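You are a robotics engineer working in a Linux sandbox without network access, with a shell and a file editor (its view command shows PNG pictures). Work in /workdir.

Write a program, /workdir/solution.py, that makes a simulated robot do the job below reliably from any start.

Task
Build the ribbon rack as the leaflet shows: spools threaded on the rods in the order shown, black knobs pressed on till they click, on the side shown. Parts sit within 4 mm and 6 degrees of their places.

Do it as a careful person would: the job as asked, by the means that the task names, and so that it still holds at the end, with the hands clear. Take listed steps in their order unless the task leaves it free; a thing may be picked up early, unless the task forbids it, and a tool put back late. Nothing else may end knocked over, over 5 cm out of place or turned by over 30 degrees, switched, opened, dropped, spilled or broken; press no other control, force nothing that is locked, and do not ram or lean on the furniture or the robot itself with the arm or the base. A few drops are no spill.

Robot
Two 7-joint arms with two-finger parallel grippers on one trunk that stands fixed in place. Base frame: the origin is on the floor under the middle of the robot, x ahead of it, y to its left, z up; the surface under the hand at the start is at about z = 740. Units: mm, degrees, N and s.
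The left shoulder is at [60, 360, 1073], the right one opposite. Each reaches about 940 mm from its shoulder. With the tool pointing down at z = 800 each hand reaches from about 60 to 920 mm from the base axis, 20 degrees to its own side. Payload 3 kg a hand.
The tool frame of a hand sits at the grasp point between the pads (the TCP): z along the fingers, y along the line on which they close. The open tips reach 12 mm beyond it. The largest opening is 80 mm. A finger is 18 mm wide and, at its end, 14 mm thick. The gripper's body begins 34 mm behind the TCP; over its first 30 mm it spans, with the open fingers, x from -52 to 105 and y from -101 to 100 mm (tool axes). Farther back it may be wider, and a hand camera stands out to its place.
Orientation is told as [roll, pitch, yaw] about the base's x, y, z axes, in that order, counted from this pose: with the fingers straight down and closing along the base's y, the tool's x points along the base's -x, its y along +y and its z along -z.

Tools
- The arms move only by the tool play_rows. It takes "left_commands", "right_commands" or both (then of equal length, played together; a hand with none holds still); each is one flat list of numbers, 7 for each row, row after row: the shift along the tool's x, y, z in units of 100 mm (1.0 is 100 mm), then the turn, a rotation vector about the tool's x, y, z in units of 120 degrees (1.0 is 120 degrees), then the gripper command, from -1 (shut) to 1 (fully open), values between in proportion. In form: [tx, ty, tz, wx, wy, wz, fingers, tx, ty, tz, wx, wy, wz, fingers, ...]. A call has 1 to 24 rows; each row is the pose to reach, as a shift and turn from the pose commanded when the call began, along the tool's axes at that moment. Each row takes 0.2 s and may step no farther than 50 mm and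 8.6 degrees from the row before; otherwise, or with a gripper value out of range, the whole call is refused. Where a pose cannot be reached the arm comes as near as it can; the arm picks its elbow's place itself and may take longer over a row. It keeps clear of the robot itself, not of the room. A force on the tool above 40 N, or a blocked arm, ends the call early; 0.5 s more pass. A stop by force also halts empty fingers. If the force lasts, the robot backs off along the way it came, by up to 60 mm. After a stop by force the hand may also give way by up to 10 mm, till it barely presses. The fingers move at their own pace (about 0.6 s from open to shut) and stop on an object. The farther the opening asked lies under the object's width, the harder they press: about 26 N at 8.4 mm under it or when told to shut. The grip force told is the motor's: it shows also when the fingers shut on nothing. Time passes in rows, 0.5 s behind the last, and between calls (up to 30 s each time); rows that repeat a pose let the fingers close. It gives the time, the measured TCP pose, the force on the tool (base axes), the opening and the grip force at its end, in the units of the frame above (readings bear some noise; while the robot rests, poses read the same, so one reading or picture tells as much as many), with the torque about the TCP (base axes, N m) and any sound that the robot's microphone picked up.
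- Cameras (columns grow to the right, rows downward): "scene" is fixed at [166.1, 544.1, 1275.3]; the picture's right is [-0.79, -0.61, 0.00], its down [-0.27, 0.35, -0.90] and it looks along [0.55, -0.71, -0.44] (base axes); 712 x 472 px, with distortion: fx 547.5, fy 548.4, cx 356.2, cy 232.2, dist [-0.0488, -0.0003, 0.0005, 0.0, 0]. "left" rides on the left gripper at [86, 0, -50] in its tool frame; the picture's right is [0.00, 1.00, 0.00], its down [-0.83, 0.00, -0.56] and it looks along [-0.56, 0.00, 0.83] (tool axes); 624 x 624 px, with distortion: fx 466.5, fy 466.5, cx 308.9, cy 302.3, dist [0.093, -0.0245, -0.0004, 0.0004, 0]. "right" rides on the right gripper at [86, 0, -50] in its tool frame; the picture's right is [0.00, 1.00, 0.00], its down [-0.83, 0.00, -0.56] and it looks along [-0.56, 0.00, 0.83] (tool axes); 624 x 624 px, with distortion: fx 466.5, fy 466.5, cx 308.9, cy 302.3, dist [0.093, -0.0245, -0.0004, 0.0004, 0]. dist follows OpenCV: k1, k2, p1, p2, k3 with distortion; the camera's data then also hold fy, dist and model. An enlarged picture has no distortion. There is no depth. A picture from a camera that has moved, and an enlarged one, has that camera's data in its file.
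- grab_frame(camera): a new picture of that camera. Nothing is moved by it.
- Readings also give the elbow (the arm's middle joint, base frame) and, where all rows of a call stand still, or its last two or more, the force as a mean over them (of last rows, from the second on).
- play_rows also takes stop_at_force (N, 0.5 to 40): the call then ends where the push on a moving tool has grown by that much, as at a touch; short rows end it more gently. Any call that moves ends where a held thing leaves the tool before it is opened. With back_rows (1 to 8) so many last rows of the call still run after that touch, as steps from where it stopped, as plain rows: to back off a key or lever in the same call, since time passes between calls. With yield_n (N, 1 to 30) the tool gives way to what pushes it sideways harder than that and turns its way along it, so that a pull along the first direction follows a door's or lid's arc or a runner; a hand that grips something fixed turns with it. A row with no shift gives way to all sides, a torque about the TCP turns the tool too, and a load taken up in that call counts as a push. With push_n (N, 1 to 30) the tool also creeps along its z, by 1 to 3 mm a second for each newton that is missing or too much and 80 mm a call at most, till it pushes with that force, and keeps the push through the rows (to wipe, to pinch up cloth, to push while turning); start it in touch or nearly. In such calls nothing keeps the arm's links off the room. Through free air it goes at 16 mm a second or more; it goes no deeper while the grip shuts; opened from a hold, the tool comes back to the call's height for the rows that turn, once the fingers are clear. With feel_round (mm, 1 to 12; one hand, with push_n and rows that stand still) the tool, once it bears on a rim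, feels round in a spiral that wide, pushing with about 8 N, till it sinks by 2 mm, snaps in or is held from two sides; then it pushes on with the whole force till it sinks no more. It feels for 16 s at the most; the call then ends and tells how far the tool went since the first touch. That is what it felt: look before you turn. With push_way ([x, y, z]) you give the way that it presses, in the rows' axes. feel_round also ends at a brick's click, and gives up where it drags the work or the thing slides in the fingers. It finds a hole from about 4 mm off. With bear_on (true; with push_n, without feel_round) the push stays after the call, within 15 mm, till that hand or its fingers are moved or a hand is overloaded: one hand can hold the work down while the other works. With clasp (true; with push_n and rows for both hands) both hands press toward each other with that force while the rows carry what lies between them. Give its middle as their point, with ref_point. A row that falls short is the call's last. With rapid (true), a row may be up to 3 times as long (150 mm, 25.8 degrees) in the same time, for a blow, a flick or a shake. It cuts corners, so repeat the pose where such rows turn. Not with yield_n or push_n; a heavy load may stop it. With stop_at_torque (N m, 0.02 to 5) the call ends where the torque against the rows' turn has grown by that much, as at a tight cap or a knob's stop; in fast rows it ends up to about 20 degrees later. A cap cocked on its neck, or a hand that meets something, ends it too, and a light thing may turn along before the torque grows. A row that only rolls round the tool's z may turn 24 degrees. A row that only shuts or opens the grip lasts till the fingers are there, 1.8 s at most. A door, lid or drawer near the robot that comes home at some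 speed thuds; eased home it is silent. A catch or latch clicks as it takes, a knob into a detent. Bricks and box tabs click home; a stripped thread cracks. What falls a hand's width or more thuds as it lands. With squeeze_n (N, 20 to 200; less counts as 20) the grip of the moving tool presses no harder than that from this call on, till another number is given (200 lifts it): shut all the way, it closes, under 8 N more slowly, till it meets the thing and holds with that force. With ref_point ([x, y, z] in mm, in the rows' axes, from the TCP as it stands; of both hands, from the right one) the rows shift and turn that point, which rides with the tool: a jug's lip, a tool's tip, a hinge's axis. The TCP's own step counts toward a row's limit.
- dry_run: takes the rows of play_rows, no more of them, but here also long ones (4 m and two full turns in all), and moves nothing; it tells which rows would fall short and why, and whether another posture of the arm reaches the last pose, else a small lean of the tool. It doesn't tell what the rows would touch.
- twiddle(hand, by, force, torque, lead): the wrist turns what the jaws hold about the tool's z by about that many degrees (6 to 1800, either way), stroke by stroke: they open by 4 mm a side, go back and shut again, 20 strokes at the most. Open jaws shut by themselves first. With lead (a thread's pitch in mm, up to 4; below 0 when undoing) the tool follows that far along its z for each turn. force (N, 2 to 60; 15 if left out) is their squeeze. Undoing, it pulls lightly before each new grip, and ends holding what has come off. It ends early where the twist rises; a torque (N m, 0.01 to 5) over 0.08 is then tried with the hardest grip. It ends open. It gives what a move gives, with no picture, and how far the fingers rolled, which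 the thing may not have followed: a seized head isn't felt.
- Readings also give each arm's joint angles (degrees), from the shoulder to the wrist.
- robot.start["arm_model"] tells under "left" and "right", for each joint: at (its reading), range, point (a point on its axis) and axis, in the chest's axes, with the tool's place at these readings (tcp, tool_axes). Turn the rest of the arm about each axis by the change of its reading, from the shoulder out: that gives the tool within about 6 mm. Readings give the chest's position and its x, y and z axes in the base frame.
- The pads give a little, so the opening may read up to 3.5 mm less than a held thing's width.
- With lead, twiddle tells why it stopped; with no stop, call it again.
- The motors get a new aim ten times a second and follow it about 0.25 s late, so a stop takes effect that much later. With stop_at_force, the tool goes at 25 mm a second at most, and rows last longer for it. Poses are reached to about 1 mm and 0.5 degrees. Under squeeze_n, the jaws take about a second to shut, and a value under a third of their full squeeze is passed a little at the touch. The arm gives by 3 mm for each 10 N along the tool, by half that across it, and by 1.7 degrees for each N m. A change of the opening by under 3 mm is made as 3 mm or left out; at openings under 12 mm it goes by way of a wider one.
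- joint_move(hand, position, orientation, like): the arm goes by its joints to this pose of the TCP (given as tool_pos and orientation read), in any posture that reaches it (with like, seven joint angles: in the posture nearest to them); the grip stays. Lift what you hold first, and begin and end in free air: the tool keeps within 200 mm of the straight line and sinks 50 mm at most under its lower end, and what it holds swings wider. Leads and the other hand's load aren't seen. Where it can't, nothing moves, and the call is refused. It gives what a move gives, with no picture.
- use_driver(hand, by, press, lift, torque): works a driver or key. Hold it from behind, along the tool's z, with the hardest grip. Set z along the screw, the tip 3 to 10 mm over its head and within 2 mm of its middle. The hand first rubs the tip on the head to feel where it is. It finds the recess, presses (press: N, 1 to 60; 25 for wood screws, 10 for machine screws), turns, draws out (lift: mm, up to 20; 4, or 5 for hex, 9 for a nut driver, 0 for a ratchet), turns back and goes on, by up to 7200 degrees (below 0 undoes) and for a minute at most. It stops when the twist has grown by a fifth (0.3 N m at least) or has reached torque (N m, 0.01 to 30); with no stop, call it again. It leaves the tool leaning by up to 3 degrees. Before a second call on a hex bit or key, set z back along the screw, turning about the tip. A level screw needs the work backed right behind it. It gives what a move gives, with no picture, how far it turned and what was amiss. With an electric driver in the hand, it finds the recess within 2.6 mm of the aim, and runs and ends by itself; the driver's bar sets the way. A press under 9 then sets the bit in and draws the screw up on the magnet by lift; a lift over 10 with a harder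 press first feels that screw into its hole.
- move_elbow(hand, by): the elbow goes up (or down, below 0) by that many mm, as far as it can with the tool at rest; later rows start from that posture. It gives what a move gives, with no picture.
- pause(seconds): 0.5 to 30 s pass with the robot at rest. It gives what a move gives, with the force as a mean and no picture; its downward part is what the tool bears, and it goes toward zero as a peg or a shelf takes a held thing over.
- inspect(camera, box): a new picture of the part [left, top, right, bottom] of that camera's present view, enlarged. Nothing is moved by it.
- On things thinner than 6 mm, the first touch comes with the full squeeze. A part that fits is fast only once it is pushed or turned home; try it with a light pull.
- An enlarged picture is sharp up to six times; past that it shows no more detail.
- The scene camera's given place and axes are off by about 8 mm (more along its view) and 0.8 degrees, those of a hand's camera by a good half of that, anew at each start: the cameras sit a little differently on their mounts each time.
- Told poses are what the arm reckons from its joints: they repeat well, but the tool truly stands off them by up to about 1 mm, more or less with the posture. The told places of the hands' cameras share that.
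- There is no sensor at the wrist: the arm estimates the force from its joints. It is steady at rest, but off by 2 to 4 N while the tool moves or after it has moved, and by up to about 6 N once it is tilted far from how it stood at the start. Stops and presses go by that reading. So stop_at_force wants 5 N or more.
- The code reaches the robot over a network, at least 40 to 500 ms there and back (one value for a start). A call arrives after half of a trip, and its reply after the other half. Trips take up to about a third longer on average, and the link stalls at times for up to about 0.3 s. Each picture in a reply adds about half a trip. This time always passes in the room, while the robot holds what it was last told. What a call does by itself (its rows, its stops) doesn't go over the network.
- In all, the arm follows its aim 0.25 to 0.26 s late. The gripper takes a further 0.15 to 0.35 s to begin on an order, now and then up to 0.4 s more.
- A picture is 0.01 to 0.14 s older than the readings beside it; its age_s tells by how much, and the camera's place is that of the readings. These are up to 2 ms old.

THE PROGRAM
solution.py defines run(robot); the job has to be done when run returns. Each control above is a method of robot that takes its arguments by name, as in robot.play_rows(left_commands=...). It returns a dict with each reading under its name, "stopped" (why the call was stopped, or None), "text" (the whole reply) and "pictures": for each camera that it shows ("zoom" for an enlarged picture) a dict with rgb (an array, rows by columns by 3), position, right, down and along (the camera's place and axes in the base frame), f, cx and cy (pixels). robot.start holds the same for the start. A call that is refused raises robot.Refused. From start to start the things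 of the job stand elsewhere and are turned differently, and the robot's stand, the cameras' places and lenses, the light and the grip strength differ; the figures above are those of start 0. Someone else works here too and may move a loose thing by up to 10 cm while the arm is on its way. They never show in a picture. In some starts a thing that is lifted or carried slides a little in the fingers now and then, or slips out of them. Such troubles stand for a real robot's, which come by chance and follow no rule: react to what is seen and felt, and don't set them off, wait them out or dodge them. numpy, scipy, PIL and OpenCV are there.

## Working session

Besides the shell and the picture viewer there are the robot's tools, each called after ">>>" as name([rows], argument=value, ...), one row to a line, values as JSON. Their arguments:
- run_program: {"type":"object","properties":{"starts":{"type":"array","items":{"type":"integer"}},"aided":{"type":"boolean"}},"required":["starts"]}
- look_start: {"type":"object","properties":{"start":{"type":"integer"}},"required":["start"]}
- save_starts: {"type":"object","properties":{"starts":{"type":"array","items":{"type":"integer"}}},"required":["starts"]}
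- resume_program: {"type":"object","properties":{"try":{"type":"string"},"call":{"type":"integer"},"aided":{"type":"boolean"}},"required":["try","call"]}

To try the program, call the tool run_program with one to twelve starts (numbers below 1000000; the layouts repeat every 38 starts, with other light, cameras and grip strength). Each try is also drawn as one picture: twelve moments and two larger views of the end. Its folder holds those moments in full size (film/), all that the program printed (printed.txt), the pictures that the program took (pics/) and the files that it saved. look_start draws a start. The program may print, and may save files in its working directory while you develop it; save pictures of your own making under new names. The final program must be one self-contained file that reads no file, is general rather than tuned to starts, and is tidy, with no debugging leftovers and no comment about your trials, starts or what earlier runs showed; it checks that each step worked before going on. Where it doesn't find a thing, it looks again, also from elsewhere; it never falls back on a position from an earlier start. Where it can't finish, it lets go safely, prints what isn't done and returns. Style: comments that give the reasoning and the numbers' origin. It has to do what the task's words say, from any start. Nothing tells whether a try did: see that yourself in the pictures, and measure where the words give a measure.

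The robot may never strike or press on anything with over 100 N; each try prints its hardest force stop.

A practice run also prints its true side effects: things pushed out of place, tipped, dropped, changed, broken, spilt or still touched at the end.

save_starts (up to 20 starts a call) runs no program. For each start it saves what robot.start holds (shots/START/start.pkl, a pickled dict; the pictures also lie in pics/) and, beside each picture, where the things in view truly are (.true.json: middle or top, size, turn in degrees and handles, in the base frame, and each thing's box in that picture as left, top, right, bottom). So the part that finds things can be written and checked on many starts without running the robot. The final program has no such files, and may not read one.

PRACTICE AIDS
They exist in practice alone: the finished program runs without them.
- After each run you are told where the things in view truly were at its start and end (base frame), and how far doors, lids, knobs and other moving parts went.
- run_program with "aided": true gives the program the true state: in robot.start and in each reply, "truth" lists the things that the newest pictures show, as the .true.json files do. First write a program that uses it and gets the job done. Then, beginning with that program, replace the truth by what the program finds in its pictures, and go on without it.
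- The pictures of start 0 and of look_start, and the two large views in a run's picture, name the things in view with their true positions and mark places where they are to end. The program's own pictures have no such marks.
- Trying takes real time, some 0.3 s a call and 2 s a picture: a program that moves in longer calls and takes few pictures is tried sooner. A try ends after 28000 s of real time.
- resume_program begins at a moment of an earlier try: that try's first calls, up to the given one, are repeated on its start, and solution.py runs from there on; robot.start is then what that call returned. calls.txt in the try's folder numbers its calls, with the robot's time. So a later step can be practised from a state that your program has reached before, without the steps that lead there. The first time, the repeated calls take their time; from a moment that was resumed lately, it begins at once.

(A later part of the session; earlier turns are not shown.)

```bash
cd /workdir && cat src/p5*.py src/p6*.py
```

```text
# --------------------------------------------------------------------------
# Ways through the room
# --------------------------------------------------------------------------

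# Roughly how far the hand travels per degree of each joint.
JOINT_LEVERS = np.array([14, 14, 10, 10, 6, 6, 3])
TRAVEL_GAP = 18.0      # the gap kept on the way, where the way's ends have that much


def camera_pose(target, distance, yaw, slant):
    """The tool's pose that has the camera look at the target, slant degrees off straight down."""
    T = hand_pose((0, 0, 0), yaw, slant - 34.2)
    return shift(*(target - carry(T @ CAMERA, (0, 0, distance)))) @ T


class Ways:
    """Knows what stands where, and takes the arms past it."""

    def __init__(self, robot):
        self.robot = Link(robot)
        self.arms = [Arm(self.robot, 'left'), Arm(self.robot, 'right')]
        self.parts = []
        # Till the mat is seen, keep clear of the room wherever the robot may stand in it.
        self.furniture = [Thing(kind, flat_pose(725, y, MAT_Z, 0))
                          for y in (-150, 70) for kind in ('room', 'unseen')]
        self.random = np.random.default_rng(0)

    def things(self, *but):
        return [thing for thing in self.furniture + self.parts
                if thing not in but and not any(thing is arm.held for arm in self.arms)]

    def other(self, arm):
        return self.arms[arm is self.arms[0]]

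    def arm_gap(self, arm, joints, things, other_joints=None):
        """The arm's gap to the things, to the trunk and to the other arm."""
        _, centres, radii = arm.balls(joints)
        other = self.other(arm)
        _, its_centres, its_radii = other.balls(other.joints if other_joints is None else other_joints)
        between = np.linalg.norm(centres[:, None] - its_centres, axis=2) - radii[:, None] - its_radii
        links, hand = slice(0, -HAND_BALLS), slice(-HAND_BALLS, None)
        return min(clearance(centres[links], radii[links], things), between.min(),
                   (centres[hand, 0] - radii[hand]).min() - TRUNK_FRONT)

    def gap_at(self, arm, joints, things):
        """The gap around the arm, its hand and what that holds."""
        tool = arm.links(joints)[0]
        gap = min(self.arm_gap(arm, joints, things), hand_clearance(tool, arm.gap, things))
        if arm.held:
            gap = min(gap, clearance(carry(tool @ arm.in_hand, SKINS[arm.held.kind]), 0, things))
        return gap

    def is_free(self, arm, start, goal, things, margin):
        """Is the way free along which the joints turn evenly from one posture to the other?"""
        length, done = np.abs(goal - start) @ JOINT_LEVERS, 0.0
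        while done < length:
            gap = self.gap_at(arm, start + (goal - start) * done / length, things)
            if gap < margin:
                return False
            done += gap - margin + 10
        return True

    def route(self, arm, goal):
        """Postures that lead to the goal: directly, over the top, or by random detours."""
        things, start = self.things(), arm.joints
        margin = min(TRAVEL_GAP, *(self.gap_at(arm, q, things) - 3 for q in (start, goal)))
        if self.is_free(arm, start, goal, things, margin):
            return [goal]

        def lifts(joints):
            tool = arm.links(joints)[0]
            moved = (arm.follow(joints, shift(-back, 0, up) @ tool)
                     for back, up in ((0, 60), (30, 130), (60, 200), (120, 120), (140, 250)))
            return [q for q in moved if q is not None]

        stops = [start, goal] + lifts(start) + lifts(goal) + lifts((start + goal) / 2)
        known = {}
        for _ in range(8):
            stops = stops[:2] + [q for q in stops[2:] if arm.within_limits(q)
                                 and self.gap_at(arm, q, things) > margin]
            lengths = np.abs(np.array(stops)[:, None] - stops) @ JOINT_LEVERS + 150
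            while True:      # check only those stretches that the shortest way would use
                before = dijkstra(lengths, indices=1, return_predecessors=True)[1]
                if before[0] < 0:
                    break
                way = [0]
                while way[-1] != 1:
                    way.append(before[way[-1]])
                for i, j in zip(way, way[1:]):
                    if (i, j) not in known:
                        known[i, j] = known[j, i] = self.is_free(arm, stops[i], stops[j], things, margin)
                    if not known[i, j]:
                        lengths[i, j] = lengths[j, i] = np.inf
                        break
                else:
                    return [stops[i] for i in way[1:]]
            mixes = self.random.dirichlet([1, 1, 1], 12) @ [start, goal, arm.parked]
            stops += list(mixes + self.random.normal(0, 12, mixes.shape))
        raise Trouble(f'no free way for the {arm.side} arm')

    def travel(self, arm, goal):
        """Take the arm to a posture."""
        for stop in self.route(arm, goal):
            start = arm.joints
            # In short stretches joint_move has no cause to leave the way that was checked.
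            count = int(np.abs(stop - start) @ JOINT_LEVERS / 1500) + 1
            for k in range(1, count + 1):
                joints = start + (stop - start) * k / count
                if np.abs(joints - arm.joints).max() > 0.5 and not arm.swing(joints):
                    self.creep(arm, joints)

    def creep(self, arm, goal):
        """Trace a way by straight rows; joint_move refuses some ends near the edge of reach."""
        start, things = arm.joints, self.things()
        count = int(np.abs(goal - start) @ JOINT_LEVERS / 250) + 1
        for k in range(1, count + 1):
            tool = arm.links(start + (goal - start) * k / count)[0]
            joints = arm.follow(arm.joints, tool)
            if joints is None or self.gap_at(arm, joints, things) < 2:
                raise Trouble(f'the {arm.side} arm finds no way on')
            arm.glide(tool, step=25)

    def get_clear(self, arm):
        """Draw the hand back, or lift what it holds, if it is close to something."""
        things = self.things()
        best, way = min(self.gap_at(arm, arm.joints, things), 12), None
        for length in (15, 30, 50, 75):
            lifted = raised(arm.tool, length)
            for goal in [lifted] if arm.held else [arm.tool @ shift(z=-length), lifted]:
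                joints = arm.follow(arm.joints, goal)
                gap = -np.inf if joints is None else min(self.gap_at(arm, joints, things), 12)
                if gap > best:
                    best, way = gap, goal
        if way is not None:
            arm.play(way, step=15, stop_at_force=20)

    def free_posture(self, arm, tool):
        """A posture for this pose that touches nothing and is near the present one, or None."""
        things = self.things()
        for joints in arm.choices(tool, arm.joints):
            if self.gap_at(arm, joints, things) > 10:
                return joints
        return None

    def go_to(self, arm, poses, alone=True):
        """Go to the first of these poses that can be reached.  Tells whether there was one."""
        if alone:
            self.park(self.other(arm))
        for tool in poses:
            joints = self.free_posture(arm, tool)
            if joints is not None:
                self.travel(arm, joints)
                return True
        return False

    def park(self, arm):
        if np.abs(arm.joints - arm.parked).max() > 10:
            self.travel(arm, arm.parked)


# --------------------------------------------------------------------------
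# Keeping track of the parts
# --------------------------------------------------------------------------

KIT = {'spool': 10, 'rail': 2, 'knob': 2}       # the small parts that lie about loose
GROUND = ('mat', 'bench')
# A label's colour over that of the card around it, which takes the light and the cast out.
LABELS = {'red': (0.88, 0.27, 0.36), 'orange': (1.07, 0.74, 0.47), 'yellow': (1.10, 1.14, 0.65),
          'green': (0.36, 0.83, 0.56), 'teal': (0.30, 0.93, 1.19), 'blue': (0.28, 0.46, 1.21),
          'purple': (0.52, 0.31, 1.09), 'pink': (1.11, 0.87, 1.35), 'white': (1.16, 1.34, 1.77),
          'black': (0.20, 0.22, 0.28)}
# How far from where it was seen a part may be taken up again, as x, y, z and turns about them.
# Spools and knobs may lean over the mat's edge.
SPREADS = {'base': (4, 4, 0.7, 0.2, 0.2, 2), 'rail': (9, 4, 1, 1, 1, 2),
           'spool': (4, 4, 2, 6, 6, 0.01), 'knob': (3, 3, 3, 4, 12, 0.01),
           'side': (2, 2, 1, 1, 0.3, 0.5), 'rod': (2, 2, 1, 1.5, 1.5, 0.01),
           'loaded rod': (3, 3, 3, 2, 2, 2), 'layout': (4, 4, 4, 0.4, 0.4, 1)}
# The share of edges borne out: a part in plain view has over 0.8, a look-alike up to 0.65.
SURE, LIKELY = 0.72, 0.55


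def label_colour(view, spool):
    """The name of the colour on the face that the view shows."""
    face = 10 * np.sign(carry(inv(spool.at), view.pose[:3, 3])[2])
    points = [carry(spool.at, ring(radius, face, 48)) for radius in (17, 25.4)]
    shown = view.shows(points[0]) & view.shows(points[1])
    if not shown.any():
        return None
    label, card = (view.colours(view.project(p[shown])[None])[0] for p in points)
    ratio = np.median((label + 5) / (card + 5), 0)
    log('    ratio', ratio)  #DBG
    return min(LABELS, key=lambda name: np.linalg.norm(np.log(ratio / LABELS[name])))


def looks_right(edges, least):
    """Are the edges there, and has the thing the colour of its kind?"""
    view, thing = edges.view, edges.thing
    if edges.support < least:
        return False
    shade = np.median(view.colours(edges.pixels[None] * 0.7 + edges.pixels.mean(0) * 0.3)[0], 0)
    if thing.kind == 'knob':
        return shade.max() < 0.6 * np.median(view.image)
    if thing.kind == 'rail':
        # Wooden, and unlike a strip of the bench it does not run on beyond its ends.
        top = view.colour(carry(thing.at, [(x, 0, 20) for x in range(-70, 71, 10)]))
        ends = [carry(thing.at, [(end * 72, 0, 20), (end * 90, 0, 20)]) for end in (1, -1)]
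        steps = [np.log((view.colour(end[:1]) + 10) / (view.colour(end[1:]) + 10))
                 for end in ends if view.shows(end).all()]
        return top[0] > 1.05 * top[2] and all(np.linalg.norm(step) > 0.15 for step in steps)
    return True


def resting(kind, point, yaw):
    """The pose of a part that lies level with its middle over the point; a side stands."""
    T = flat_pose(*point, yaw)
    if kind == 'knob':      # its flange is smaller than its head, so the axis dips toward that
        return T @ shift(z=11.7) @ turn('y', 92.5) @ shift(z=-KNOB_LENGTH / 2)
    if kind == 'loaded rod':
        return T @ shift(z=SPOOL_RADIUS) @ turn('y', 90) @ shift(z=-LOADED_LENGTH / 2)
    return T @ shift(z=SPOOL_HEIGHT / 2 * (kind == 'spool'))


class Stock(Ways):
    """Finds the parts and keeps their places up to date."""

    def __init__(self, robot):
        super().__init__(robot)
        self.mat = self.base = None
        self.rods = []
        self.built_in = dict.fromkeys(KIT, 0)      # parts that went into a loaded rod

    def named(self, name):
        return [part for part in self.parts if part.name == name]

    def loose(self, name):
        return [part for part in self.named(name) if not part.carrier]

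    def lose(self, part):
        if part.kind in KIT and part in self.parts:
            self.parts.remove(part)

    def of_kind(self, kind):
        return [part for part in self.parts if part.kind == kind]

    def in_the_way(self):
        """What may hide something from a camera."""
        return self.parts + [thing for thing in self.furniture if thing.kind in ('stand', 'holder')]

    def level_at(self, point):
        """The height of the mat, or of the bench beside it."""
        x, y, _ = carry(inv(self.mat.at), point)
        return MAT_Z if MAT_X[0] < x < MAT_X[1] and MAT_Y[0] < y < MAT_Y[1] else BENCH_Z

    def rest(self, edges, others):
        """One view tells height poorly, so a loose part that nearly lies flat is taken to."""
        part = edges.thing
        if part.kind not in (*KIT, 'side') or part.carrier:
            return edges
        point, up = np.r_[part.middle[:2], self.level_at(part.middle)], part.at[:3, 2]
        if part.kind == 'side' and clearance(point[None] + (0, 0, 9), 0, [self.base]) < 0:
            point[2] += SLOT_FLOOR
        flat = Thing(part.kind, resting(part.kind, point, heading(up)))
        if part.kind == 'knob' and abs(up[2]) > 0.7:
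            flat.at = axis_pose(np.add(point, (0, 0, KNOB_LENGTH * (up[2] < 0))), Z_AXIS * up[2])
        if (angle_between(up, flat.at[:3, 2]) > (12 if part.kind == 'knob' else 5)
                or abs(flat.middle[2] - part.middle[2]) > 6):
            return edges
        righting = Rotation.align_vectors([flat.at[:3, 2]], [up])[0].as_matrix()
        twin = Thing(part.kind, pose(righting @ part.at[:3, :3], flat.at[:3, 3]))
        rested = fit(twin, edges.view, [other for other in others if other is not part],
                     (3, 3, 0.1, 0.1, 0.1, 3), shift(*twin.middle))
        if rested.support < edges.support - 0.2:
            return edges
        part.at, rested.thing = twin.at, part
        return rested

    def spot(self, view, kind):
        """Parts of this kind that the view shows and that are not known yet, as matched edges."""
        known = self.in_the_way()
        if kind == 'spool':
            guesses = [[T] for T in Plan(view, MAT_Z + 20).likely_places(kind, 10, [0], 12)]
        elif kind == 'knob':
            guesses = []
            for spot in Plan(view, MAT_Z + 10, known).dark_spots():
                x, y, _ = carry(inv(self.mat.at), spot)
                if BENCH_FRONT - 10 < x < MAT_X[1] and abs(y) < MAT_Y[1] + 30 and len(guesses) < 8:
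                    p = [*spot[:2], self.level_at(spot)]
                    guesses.append([resting(kind, p, yaw) for yaw in range(0, 360, 30)]
                                   + [shift(*p), raised(shift(*p), KNOB_LENGTH) @ turn('x', 180)])
        else:
            plan = Plan(view, MAT_Z + 20, known)
            guesses = [[T] for T in plan.likely_places(kind, 20, np.arange(-90, 90, 2.5), 6)]
        found = []
        for poses in guesses:
            if self.is_taken(Thing(kind, poses[0]), found):
                continue
            edges = self.rest(max((fit(Thing(kind, T), view, known, SPREADS[kind]) for T in poses),
                                  key=lambda edges: edges.support), known)
            log('   spot', kind, edges.thing.middle.round(1), 'support', round(edges.support, 2), 'share', round(edges.share, 2), looks_right(edges, SURE))  #DBG
            if edges.share > 0.6 and looks_right(edges, SURE) and not self.is_taken(edges.thing, found):
                found.append(edges)
        return found

    def is_taken(self, thing, found):
        """Would the thing lie in another, or off the bench?"""
        others = self.in_the_way() + [edges.thing for edges in found]
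        x, y, _ = carry(inv(self.mat.at), thing.middle)
        return (not (BENCH_FRONT - 15 < x < 190 and abs(y) < 560)
                or clearance(thing.middle[None], 0, others) < 3)

    def confirm(self, part, view, spread=None, frame=None):
        """Refit a part: True if it is there, False if it is gone, None if the view cannot tell."""
        before = part.at
        edges = fit(part, view, self.in_the_way(), spread or SPREADS[part.kind], frame)
        edges = self.rest(edges, self.in_the_way())
        there = looks_right(edges, LIKELY) and (part.kind != 'spool' or label_colour(view, part) == part.name)
        log('   confirm', part.name, 'support', round(edges.support, 2), 'share', round(edges.share, 2), there, 'moved', untwist(inv(before) @ part.at).round(1), 'at', part.middle.round(1))  #DBG
        if not there or len(edges.points) < 30:
            part.at = before
            return False if edges.share > 0.6 else None
        return True

    def take_stock(self, view, *but):
        """Strike off the loose parts that are gone from their places, and add those that are new."""
        for part in list(self.parts):
            if part.kind in KIT and not part.carrier and part in self.things(*but):
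                if Edges(view, part, self.in_the_way()).share > 0.8 and not self.confirm(part, view):
                    self.parts.remove(part)
        for kind in KIT:
            if self.missing(kind):
                for edges in self.spot(view, kind)[:self.missing(kind)]:
                    if kind == 'spool':
                        edges.thing.name = label_colour(view, edges.thing)
                        if self.named(edges.thing.name):
                            continue
                    self.parts.append(edges.thing)
                    log('   found', edges.thing.name, edges.thing.middle.round(1), round(heading(edges.thing.at[:3, 2 if kind == 'knob' else 0]), 1))  #DBG

    def missing(self, kind):
        return KIT[kind] - len(self.of_kind(kind)) - self.built_in[kind]

    # ---- the first look round

    def find_mat(self, view):
        """Place the mat by its edges, holders and stands, and with it the room."""
        places = Plan(view, MAT_Z + 6).likely_places('layout', 6, np.arange(-5, 5.5, 1), 4)
        fits = [fit(Thing('layout', T), view, [], SPREADS['layout']) for T in places]
        best = max(fits, key=lambda edges: edges.support * min(edges.share, 0.4), default=None)
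        log('   mat', np.round([(e.support, e.share) for e in fits], 2).tolist())  #DBG
        if best is None or best.support < 0.5 or best.share < 0.25:
            return False
        M = flat_pose(*best.thing.at[:2, 3], MAT_Z, heading(best.thing.at[:3, 0]))
        self.mat = Thing('mat', M)
        self.furniture = ([self.mat] + [Thing(kind, M) for kind in ('bench', 'room', 'cloths')]
                          + [Thing('stand', M @ shift(y=y)) for y in STANDS]
                          + [Thing('holder', M @ shift(x, y)) for x, y in HOLDERS])
        self.base = Thing('base', M @ shift(x=-20))
        self.rods = [Thing('rod', M @ shift(x, y)) for x, y in HOLDERS]
        self.parts = [self.base, *self.rods] + [Thing('side', M @ shift(y=y)) for y in STANDS]
        for arm in self.arms:
            arm.parked = arm.posture_over(M[1, 3] + 420 * arm.outward)
        return True

    def find_base(self, view, ahead):
        """Find the base, with what is built on it; of its two like ends, take that lying ahead."""
        base, before, found = self.base, self.base.at, []
        others = [thing for thing in self.in_the_way() if base not in (thing, thing.carrier)]
        plan = Plan(view, MAT_Z + BASE_TOP, others)
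        for base.at in plan.likely_places('base', BASE_TOP, ahead + np.arange(-90, 90, 2.5), 6):
            edges = fit(base, view, self.in_the_way(), SPREADS['base'])
            log('   spot base', base.middle.round(1), round(heading(base.at[:3, 0]), 1), 'support', round(edges.support, 2), 'share', round(edges.share, 2))  #DBG
            if edges.share > 0.25 and edges.support > 0.65:
                found.append((edges.support, base.at))
        base.at = max(found, key=lambda pair: pair[0], default=(0, before))[1]
        return bool(found)

    def look_for_base(self, view):
        ahead = heading(self.base.at[:3, 0])
        views = (arm.look() for arm in self.arms if not arm.held
                 for poses in self.viewpoints(arm)[:3] if self.go_to(arm, poses))
        if not any(self.find_base(view, ahead) for view in itertools.chain([view], views)):
            raise Trouble('the base is nowhere to be seen')

    def calibrate(self, arm, views):
        """Find how the camera sits on the hand: each spool must lie at one place in all views."""
        spools, matches = [], []
        for view in views:
            for edges in self.spot(view, 'spool'):
                name = edges.thing.name = label_colour(view, edges.thing)
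                same = [spool for spool in spools if spool.name == name
                        and np.linalg.norm(spool.middle - edges.thing.middle) < 25]
                spools += [] if same else [edges.thing]
                # Keep the matched points where they are on the spool as it was first seen.
                edges.thing = (same or [edges.thing])[0]
                matches.append(edges)
        for _ in range(2):
            guesses = []
            for spool in spools:
                flat = angle_between(spool.at[:3, 2], Z_AXIS) < 3
                if flat:
                    spool.at = shift(*spool.middle[:2], MAT_Z + 10)
                guesses.append(Guess(spool, (9, 9, 0.5, 0.3, 0.3, 0.01) if flat else (9, 9, 5, 5, 5, 0.01)))
            adjust(guesses, matches, arm)
            log('  calibrated', arm.side, arm.mount, [round(float(np.median(np.abs(e.misses))), 2) for e in matches])  #DBG
            # A spool that was moved between two views does not fit, and is left out.
            matches = [edges for edges in matches if np.median(np.abs(edges.misses)) < 1]
        return len(matches) - len({edges.thing for edges in matches}) >= 4

    def viewpoints(self, arm):
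        """Poses that show the middle of the mat, and the arm's own half from several sides."""
        side = arm.outward
        return [[camera_pose(carry(self.mat.at, (x - back, side * y, 0)), distance, side * yaw, slant)
                 for back in (0, 30, 60)]
                for x, y, distance, yaw, slant in ((-135, 20, 390, 0, 20), (-80, 270, 350, 0, 24),
                                                   (-70, 270, 330, -50, 30), (-70, 270, 320, 60, 30),
                                                   (-100, 280, 230, 20, 20))]

    def first_look(self):
        """Find the mat, set up both cameras and take stock."""
        left, right = self.arms
        for arm, x, y in ((left, 640, -40), (right, 640, -40), (left, 660, 60), (right, 660, -140)):
            if self.go_to(arm, [camera_pose(np.array([x, y, MAT_Z]), 410, 0, 20)]):
                if self.find_mat(arm.look()):
                    break
        else:
            raise Trouble('the mat with the kit is nowhere to be seen')
        views = {}
        for arm in (arm, self.other(arm)):
            views[arm] = [arm.look() for poses in self.viewpoints(arm) if self.go_to(arm, poses)]
            if not self.calibrate(arm, views[arm]):
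                raise Trouble(f'the {arm.side} camera sees too few spools to be set up')
        self.find_mat(views[arm][0])
        # The rack is built with its tall end to the back or, on a crosswise base, to the right.
        if not any(self.find_base(view, -45) for arm in self.arms for view in views[arm]):
            raise Trouble('the base is nowhere to be seen')
        for pair in itertools.zip_longest(views[left], views[right]):
            for view in filter(None, pair):
                self.take_stock(view)

    def view_of(self, point, distance, yaws, first):
        """A picture of a point from aslant, along one of these headings, by either arm."""
        poses = [camera_pose(point, distance, yaw, slant) for slant in (45, 35) for yaw in yaws]
        for arm in (first, self.other(first)):
            if not arm.held and self.go_to(arm, poses):
                return arm.look()
        raise Trouble('no camera gets a view of the work')

    def look_round(self, kind, first=None):
        """Look over the whole mat again, till no part of this kind is missing."""
        for arm in sorted(self.arms, key=lambda arm: arm is not first):
            for poses in self.viewpoints(arm):
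                if kind in KIT and self.missing(kind) and self.go_to(arm, poses):
                    self.take_stock(arm.look())
```

```bash
cd /workdir && cat src/p7*.py
```

```text
# --------------------------------------------------------------------------
# Grips
# --------------------------------------------------------------------------

# tool: the hand's pose in the part's frame; width: the part's, between the pads.
Grip = namedtuple('Grip', 'cost tool opening width')
AWKWARD = 7.5       # a grip's cost; plain ones cost under 4, those at the edge of reach up to 7


def tip_depth(lean):
    """How far the fingertips' lowest corner lies under the TCP."""
    return 12 * np.cos(np.radians(lean)) + 9 * abs(np.sin(np.radians(lean)))


def side_grips():
    """Over the side's centre of gravity, on solid wood, with the palm clear of its tall end."""
    return [Grip(abs(lean) / 15, hand_pose((13, 0, 93), 0, lean), 34, 12)
            for lean in (0, 10, 20, -10, -20, -30)]


def rail_grips():
    """Best taken toward its end under the camera, which then shows whether it has slid.

    The fingertips stay 2 mm above the mat.  The other grips only serve to get a rail out of
    a tight place: by its top edge beside a stand, near an end, or with the hand keeled over.
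    """
    grips = []
    for x, lean, keel, (opening, tips) in itertools.product(
            (-12, 0, -28, 15, 30, -50, 50, -68, 68), (0, 14, 26, -15, -30, -42), (0, 12, -12),
            ((28, 2), (20, 2), (24, 14.2))):
        makeshift = (tips > 2) + (keel != 0) + (abs(x) > 30)
        cost = abs(lean) / 20 + abs(x + 12) / 20 + 3 * (x > 0) + (opening < 26)
        height = tips + tip_depth(lean) + abs(keel) / 12 * (1.5 + opening / 10)
        if not (keel and lean not in (0, -30)):
            tool = shift(z=height) @ turn('x', keel) @ hand_pose((x, 0, 0), 0, lean)
            grips.append(Grip(cost + AWKWARD * makeshift, tool, opening, 12))
    return grips


def spool_grips():
    """Across the rim, the fingertips 2.5 mm above its lower face.

    The steep leans turn a spool that has landed on its edge flat again.
    """
    return [Grip(abs(lean) / 25 + (opening < 70) + 3 * (abs(lean) > 30),
                 hand_pose((0, 0, tip_depth(lean) - 7.5), 90, lean), opening, 2 * SPOOL_RADIUS)
            for lean in (0, 12, 22, -15, -30, -45, -60, -75) for opening in (74, 65)]


def knob_grips():
    """Across the head, as deep as the ground allows, from any angle to the knob's axis.

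    A lying knob has to be turned upright; at 50 degrees both ends of the way share that turn.
    """
    return [Grip(abs(abs(angle) - 50) / 40 + (angle < 0) + (opening < 36) + (depth - 2.5) / 8,
                 shift(z=8) @ turn('z', 90) @ turn('y', -angle) @ shift(z=-depth), opening, 24)
            for angle in range(-170, 181, 10) for opening in (40, 32) for depth in (2.5, 4.5, 6.5)]


def rod_grips():
    """By the knob's head, aslant, with the fingertips 3 mm short of the rack's side."""
    return [Grip(abs(angle - 55) / 20,
                 hand_pose((0, 0, LOADED_LENGTH - 12 + tip_depth(angle)), 90, 0) @ shift(x=3)
                 @ turn('y', -angle), 38, 24) for angle in (35, 45, 55, 62)]


GRIPS = {kind: sorted(grips(), key=lambda grip: grip.cost) for kind, grips in (
    ('side', side_grips), ('rail', rail_grips), ('spool', spool_grips), ('knob', knob_grips),
    ('loaded rod', rod_grips))}


def likenesses(kind, at, rolls=(0,)):
    """The poses that a part at this one cannot be told from; a grip serves at each of them.

    Grips on round parts close along x, so on a lying part x is kept level, or rolled as given.
    """
    if kind in ('side', 'rail'):
        return [at] if kind == 'side' else [at, at @ turn('z', 180)]
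    upright = abs(at[2, 2]) > 0.7
    spins = range(0, 360, 15) if upright else [roll + half for roll in rolls for half in (0, 180)]
    axes = [at[:3, 2]]
    if kind == 'spool':
        axes = [at[:3, 2] * np.sign(at[2, 2])] if upright else [at[:3, 2], -at[:3, 2]]
    return [axis_pose(at[:3, 3], axis) @ turn('z', spin) for axis in axes for spin in spins]


# --------------------------------------------------------------------------
# Picking up and putting down
# --------------------------------------------------------------------------

HOVER = 75.0        # this far back from a grip, the camera looks right at it
CLOSE = 40.0        # and from here the fingertips are still above the parts that lie flat
LIFT = 35.0         # clears a stand, a holder and the parts that lie flat
TOUCH = 10.0        # N; well over what the arm's force reading errs by while it moves
TRIES = 6

# Postures at a part: drawn back along the fingers, and lifted straight up.
Station = namedtuple('Station', 'cost back above')
Choice = namedtuple('Choice', 'cost part at arm grip station')


def blend(start, goal, share):
    return start @ twist(share * untwist(inv(start) @ goal))


class Handling(Stock):
    """Chooses grips, and carries parts without losing track of how they lie in the fingers."""

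    def hand_gap(self, part, tool, opening, ends):
        """The hand's least gap to other things, up to 15 mm, on straight ways from a grip."""
        rest = [thing for thing in self.things(part) if thing.kind not in GROUND]
        gap = 15.0
        for share, end in itertools.product((0, 0.2, 0.4, 0.7, 1), ends):
            if gap > 0:
                gap = min(gap, hand_clearance(blend(tool, end, share), opening, rest))
        return gap

    def station(self, arm, part, at, grip, rise):
        """Can the arm grip the part at this pose, coming along the fingers, and lift it?"""
        tool, things = at @ grip.tool, self.things(part)
        ends = tool @ shift(z=-HOVER), raised(tool, rise)
        ground = [thing for thing in things if thing.kind in GROUND]
        if (tool[2, 2] > 0.3
                or hand_clearance(tool, grip.opening, ground + [Thing(part.kind, at)]) < 1.2):
            return None
        postures = list(arm.choices(tool, arm.joints, 3))
        gap = self.hand_gap(part, tool, grip.opening, ends) if postures else 0
        for joints in postures if gap > 2 else ():
            way = [joints] + [arm.follow(joints, end) for end in ends]
            if all(q is not None and self.arm_gap(arm, q, things, self.other(arm).parked) > 8
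                   for q in way):
                cost = np.mean([arm.awkwardness(q) for q in way]) + 3 * (1 - gap / 15) ** 2
                return Station(cost, *way[1:])
        return None

    def best_place(self, arm, part, grip, places, rise):
        """The easiest of the places (cost, pose) for a part so held, as (cost, pose, station)."""
        best = (np.inf, None, None)
        for cost, place in sorted(places, key=lambda place: place[0]):
            for at in likenesses(part.kind, place, (0, 15, -15, 30, -30)):
                station = cost < best[0] - 0.3 and self.station(arm, part, at, grip, rise)
                if station and cost + station.cost < best[0]:
                    best = (cost + station.cost, at, station)
        return best

    def best_grip(self, part, places, rise):
        """The easiest way to take the part to one of the places."""
        best = Choice(np.inf, part, None, None, None, None)
        poses = likenesses(part.kind, part.at)
        for grip, arm in itertools.product(GRIPS[part.kind], self.arms):
            if grip.cost < best.cost - 0.3:
                stations = [(self.station(arm, part, at, grip, LIFT), at) for at in poses]
                station, at = min(stations, key=lambda pair: pair[0].cost if pair[0] else np.inf)
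                if station and grip.cost + station.cost < best.cost:
                    placing = self.best_place(arm, part, grip, places, rise)[0]
                    if grip.cost + station.cost + placing < best.cost:
                        best = Choice(grip.cost + station.cost + placing, part, at, arm, grip,
                                      station)
        return best

    def pick(self, choice):
        """Take a part and lift it."""
        _, part, part.at, arm, grip, station = choice
        log('pick', part.name, arm.side, 'cost', round(choice.cost, 1), untwist(grip.tool).round(), grip.opening, 'tool z', (part.at @ grip.tool)[:3, 2].round(2), 't', arm.reading['t'])  #DBG
        self.park(self.other(arm))
        if abs(arm.gap - grip.opening) > 3:
            arm.set_fingers(grip.opening)
        self.travel(arm, station.back)
        # Someone may move things at any time, so look on arrival and again just short of the part.
        for back in (CLOSE, 0):
            view, planned = arm.look(), part.at @ grip.tool
            if not self.confirm(part, view):
                self.lose(part)
                self.take_stock(view)
                raise Trouble(f'the {part.name} is not where it was')
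            self.take_stock(view, part)
            tool = part.at @ grip.tool
            if (np.abs(untwist(inv(planned) @ tool)).max() > 10
                    or self.hand_gap(part, tool, grip.opening, [tool @ shift(z=-HOVER)]) < 0.5):
                raise Trouble(f'the {part.name} does not lie as it seemed to')
            if arm.play(tool @ shift(z=-back), step=25, stop_at_force=TOUCH, rest=1):
                arm.glide(tool @ shift(z=-HOVER))
                raise Trouble(f'the fingers met something on their way to the {part.name}')
        arm.in_hand = inv(arm.tool) @ part.at
        arm.set_fingers(0)
        # The pads give, so the opening reads up to 3.5 mm under the width.
        if not -4.5 < arm.gap - grip.width < 1.5:
            arm.set_fingers(grip.opening)
            arm.glide(tool @ shift(z=-HOVER), step=15)
            raise Trouble(f'the fingers did not shut squarely on the {part.name}')
        arm.held, arm.grip, arm.held_gap = part, grip, arm.gap
        arm.glide(raised(arm.tool, LIFT), step=12)
        self.check_hold(arm, arm.look())

    def fetch(self, name, place, rise):
        """Get a loose part of this name into a hand that can take it to the place."""
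        for arm in self.arms:
            if arm.held:
                return arm
        if not self.loose(name):
            self.look_round('spool' if name in LABELS else name)

        def worth(part):
            return self.best_grip(part, [(0, place)], rise)

        for last in (False, False, True):
            parts = self.loose(name)
            if name == 'side':      # the farther one would block the nearer one's stand
                parts = [min(parts, key=lambda side: np.linalg.norm(side.middle - place[:3, 3]))]
            choices = sorted(map(worth, parts), key=lambda choice: choice.cost)
            if not choices:
                raise Trouble(f'no {name} is to be seen')
            best = choices[0]
            log('costs', [round(float(c.cost), 2) for c in choices])  #DBG
            # An awkward grip is a risk too, so lay the part better first if that helps much.
            if last or best.cost < AWKWARD or best.part.kind not in KIT or not any(
                    self.move_aside(choice.part, worth, best.cost - 3) for choice in choices):
                break
        if best.arm is None:
            raise OutOfReach(f'no grip takes the {name} to its place')
        self.pick(best)
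        return best.arm

    def free_places(self, part, keep_out=()):
        """Where the part could lie on the mat, as (cost, pose), roomy places first."""
        around = [thing for thing in self.things(part) if thing.kind not in GROUND] + [*keep_out]
        skin, places = SKINS[part.kind][::3], []
        for x, y in itertools.product(range(-205, 60, 26), range(-338, 339, 26)):
            p = carry(self.mat.at, (x, y, 0))
            if clearance(p[None] + [0, 0, 10], 0, around) < 25:
                continue
            for yaw in range(0, *{'spool': (1, 1), 'rail': (180, 30)}.get(part.kind, (360, 45))):
                at = resting(part.kind, p, yaw)
                points = carry(at, skin)
                gap = clearance(points, 0, around, 50)
                if gap > 10 and all(self.level_at(points[i]) == MAT_Z for i in
                                    (*points[:, :2].argmin(0), *points[:, :2].argmax(0))):
                    places.append((4 * (1 - gap / 50) + np.linalg.norm(p - part.middle) / 300, at))
        return sorted(places, key=lambda place: place[0])

    def move_aside(self, part, worth=None, limit=np.inf, keep_out=()):
        """Lay the part down elsewhere, if that brings its worth (a cost) under the limit."""
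        before, places = part.at, []
        for cost, at in self.free_places(part, keep_out)[:60]:
            part.at = at
            later = worth(part).cost if worth else 0
            if later < limit:
                places.append((cost + later, at))
            if len(places) == 12:
                break
        part.at = before
        choice = self.best_grip(part, places, LIFT)
        log('aside', part.name, len(places), round(choice.cost, 2))  #DBG
        if choice.arm:
            self.pick(choice)
            self.put_down(choice.arm, places)
        return choice.arm is not None

    def put_down(self, arm, places):
        part, at = arm.held, self.bring(arm, places, LIFT)
        view = arm.look()
        self.check_hold(arm, view)
        self.take_stock(view)
        if not self.station(arm, part, at, arm.grip._replace(tool=inv(arm.in_hand)), LIFT):
            raise Trouble(f'the place for the {part.name} is no longer free')
        self.hold_at(arm, raised(at, 10), step=15, stop_at_force=TOUCH)
        self.hold_at(arm, raised(at, -1.5), step=3, stop_at_force=TOUCH)
        self.let_go(arm)
        if not self.confirm(part, arm.look()):
            self.lose(part)

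    def hold_at(self, arm, at, **options):
        """Move the held part to this pose; tells whether it met something on the way."""
        return arm.play(at @ inv(arm.in_hand), rest=1, **options)

    def check_hold(self, arm, view):
        """See how the part lies in the fingers now; it may have slid or turned on the pads."""
        part = arm.held
        before = view.tool @ arm.in_hand
        # The pads leave a part free to slide along the tool's x and z, and to turn about its y.
        spreads = (2, 0.7, 2, 0.5, 2, 0.5), (7, 0.7, 7, 1, 12, 1)
        if part.kind in ('side', 'rail'):      # a board seen edge-on does not show that
            spreads = [(0.02, 0.7, 0.02, 0.5, 0.02, 0.5)]
        for spread in spreads:
            part.at = before
            edges = fit(part, view, [], spread, view.tool)
            log('   hold', part.name, 'support', round(edges.support, 2), 'share', round(edges.share, 2), 'moved', untwist(inv(view.tool) @ part.at @ inv(arm.in_hand)).round(2))  #DBG
            if edges.support > 0.5:
                arm.in_hand = inv(view.tool) @ part.at
                return
        part.at = before

    def watch(self, arm):
        """Have the other camera look at a held board's face, which shows how far it has slid."""
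        part, other, base = arm.held, self.other(arm), self.base
        part.at, known = arm.tool @ arm.in_hand, base.at
        poses = [camera_pose(part.middle, 270, heading(arm.tool[:3, 1]) + half + aside, slant)
                 for aside in (0, 25, -25, 45, -45) for slant in (55, 45) for half in (0, 180)]
        if not self.go_to(other, poses, alone=False):
            return
        view, others = other.look(), self.in_the_way() + hand_things(arm.tool, arm.gap)
        # Each arm errs by about 1 mm, so tie this view to the rack as the holding arm saw it.
        if fit(base, view, others, (1.5, 1.5, 1.5, 0.2, 0.2, 0.4)).support > LIKELY:
            view.tool = known @ inv(base.at) @ view.tool
        log('   watch base', untwist(inv(known) @ base.at).round(1))  #DBG
        base.at = known
        edges = fit(part, view, others, (4, 0.3, 4, 0.1, 3, 0.1), arm.tool)
        log('   WATCH', part.name, 'support', round(edges.support, 2), 'share', round(edges.share, 2), 'moved', untwist(inv(arm.tool) @ part.at @ inv(arm.in_hand)).round(2))  #DBG
        if edges.support > LIKELY:
            arm.in_hand = inv(arm.tool) @ part.at

    def bring(self, arm, places, rise):
        """Carry the held part to above the easiest of the places, and return its pose there."""
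        grip = arm.grip._replace(tool=inv(arm.in_hand))
        _, at, station = self.best_place(arm, arm.held, grip, places, rise)
        if station is None:
            raise Trouble(f'as it lies in the fingers, the {arm.held.name} cannot reach its place')
        self.travel(arm, station.above)
        return at

    def let_go(self, arm):
        """Open the fingers as far as they were for the grip, and draw them back."""
        arm.held.at = arm.tool @ arm.in_hand
        arm.held = None
        arm.set_fingers(arm.grip.opening)
        arm.glide(arm.tool @ shift(z=-HOVER), step=15)

    def recover(self, lay_down):
        """Get the hands clear after trouble, and give up the place of a part that fell."""
        for arm in self.arms:
            arm.wait(1.5)      # lets the fingers shut and a fallen part come to rest
            if arm.held and arm.gap < arm.held_gap - 5:
                self.lose(arm.held)
                arm.held = None
            self.get_clear(arm)
            if arm.held and lay_down:
                self.put_down(arm, self.free_places(arm.held)[:40])

    def persist(self, step, *args):
        """Repeat a step, which checks its own result, till it is done."""
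        for attempt in range(TRIES):
            try:
                if attempt:      # a part that has failed twice gets a new grip
                    self.recover(lay_down=attempt % 2 == 0)
                return step(*args)
            except Trouble as trouble:
                print(f'Trouble: {trouble}.')
                log('TROUBLE', trouble)  #DBG
                last = trouble
        raise last
```

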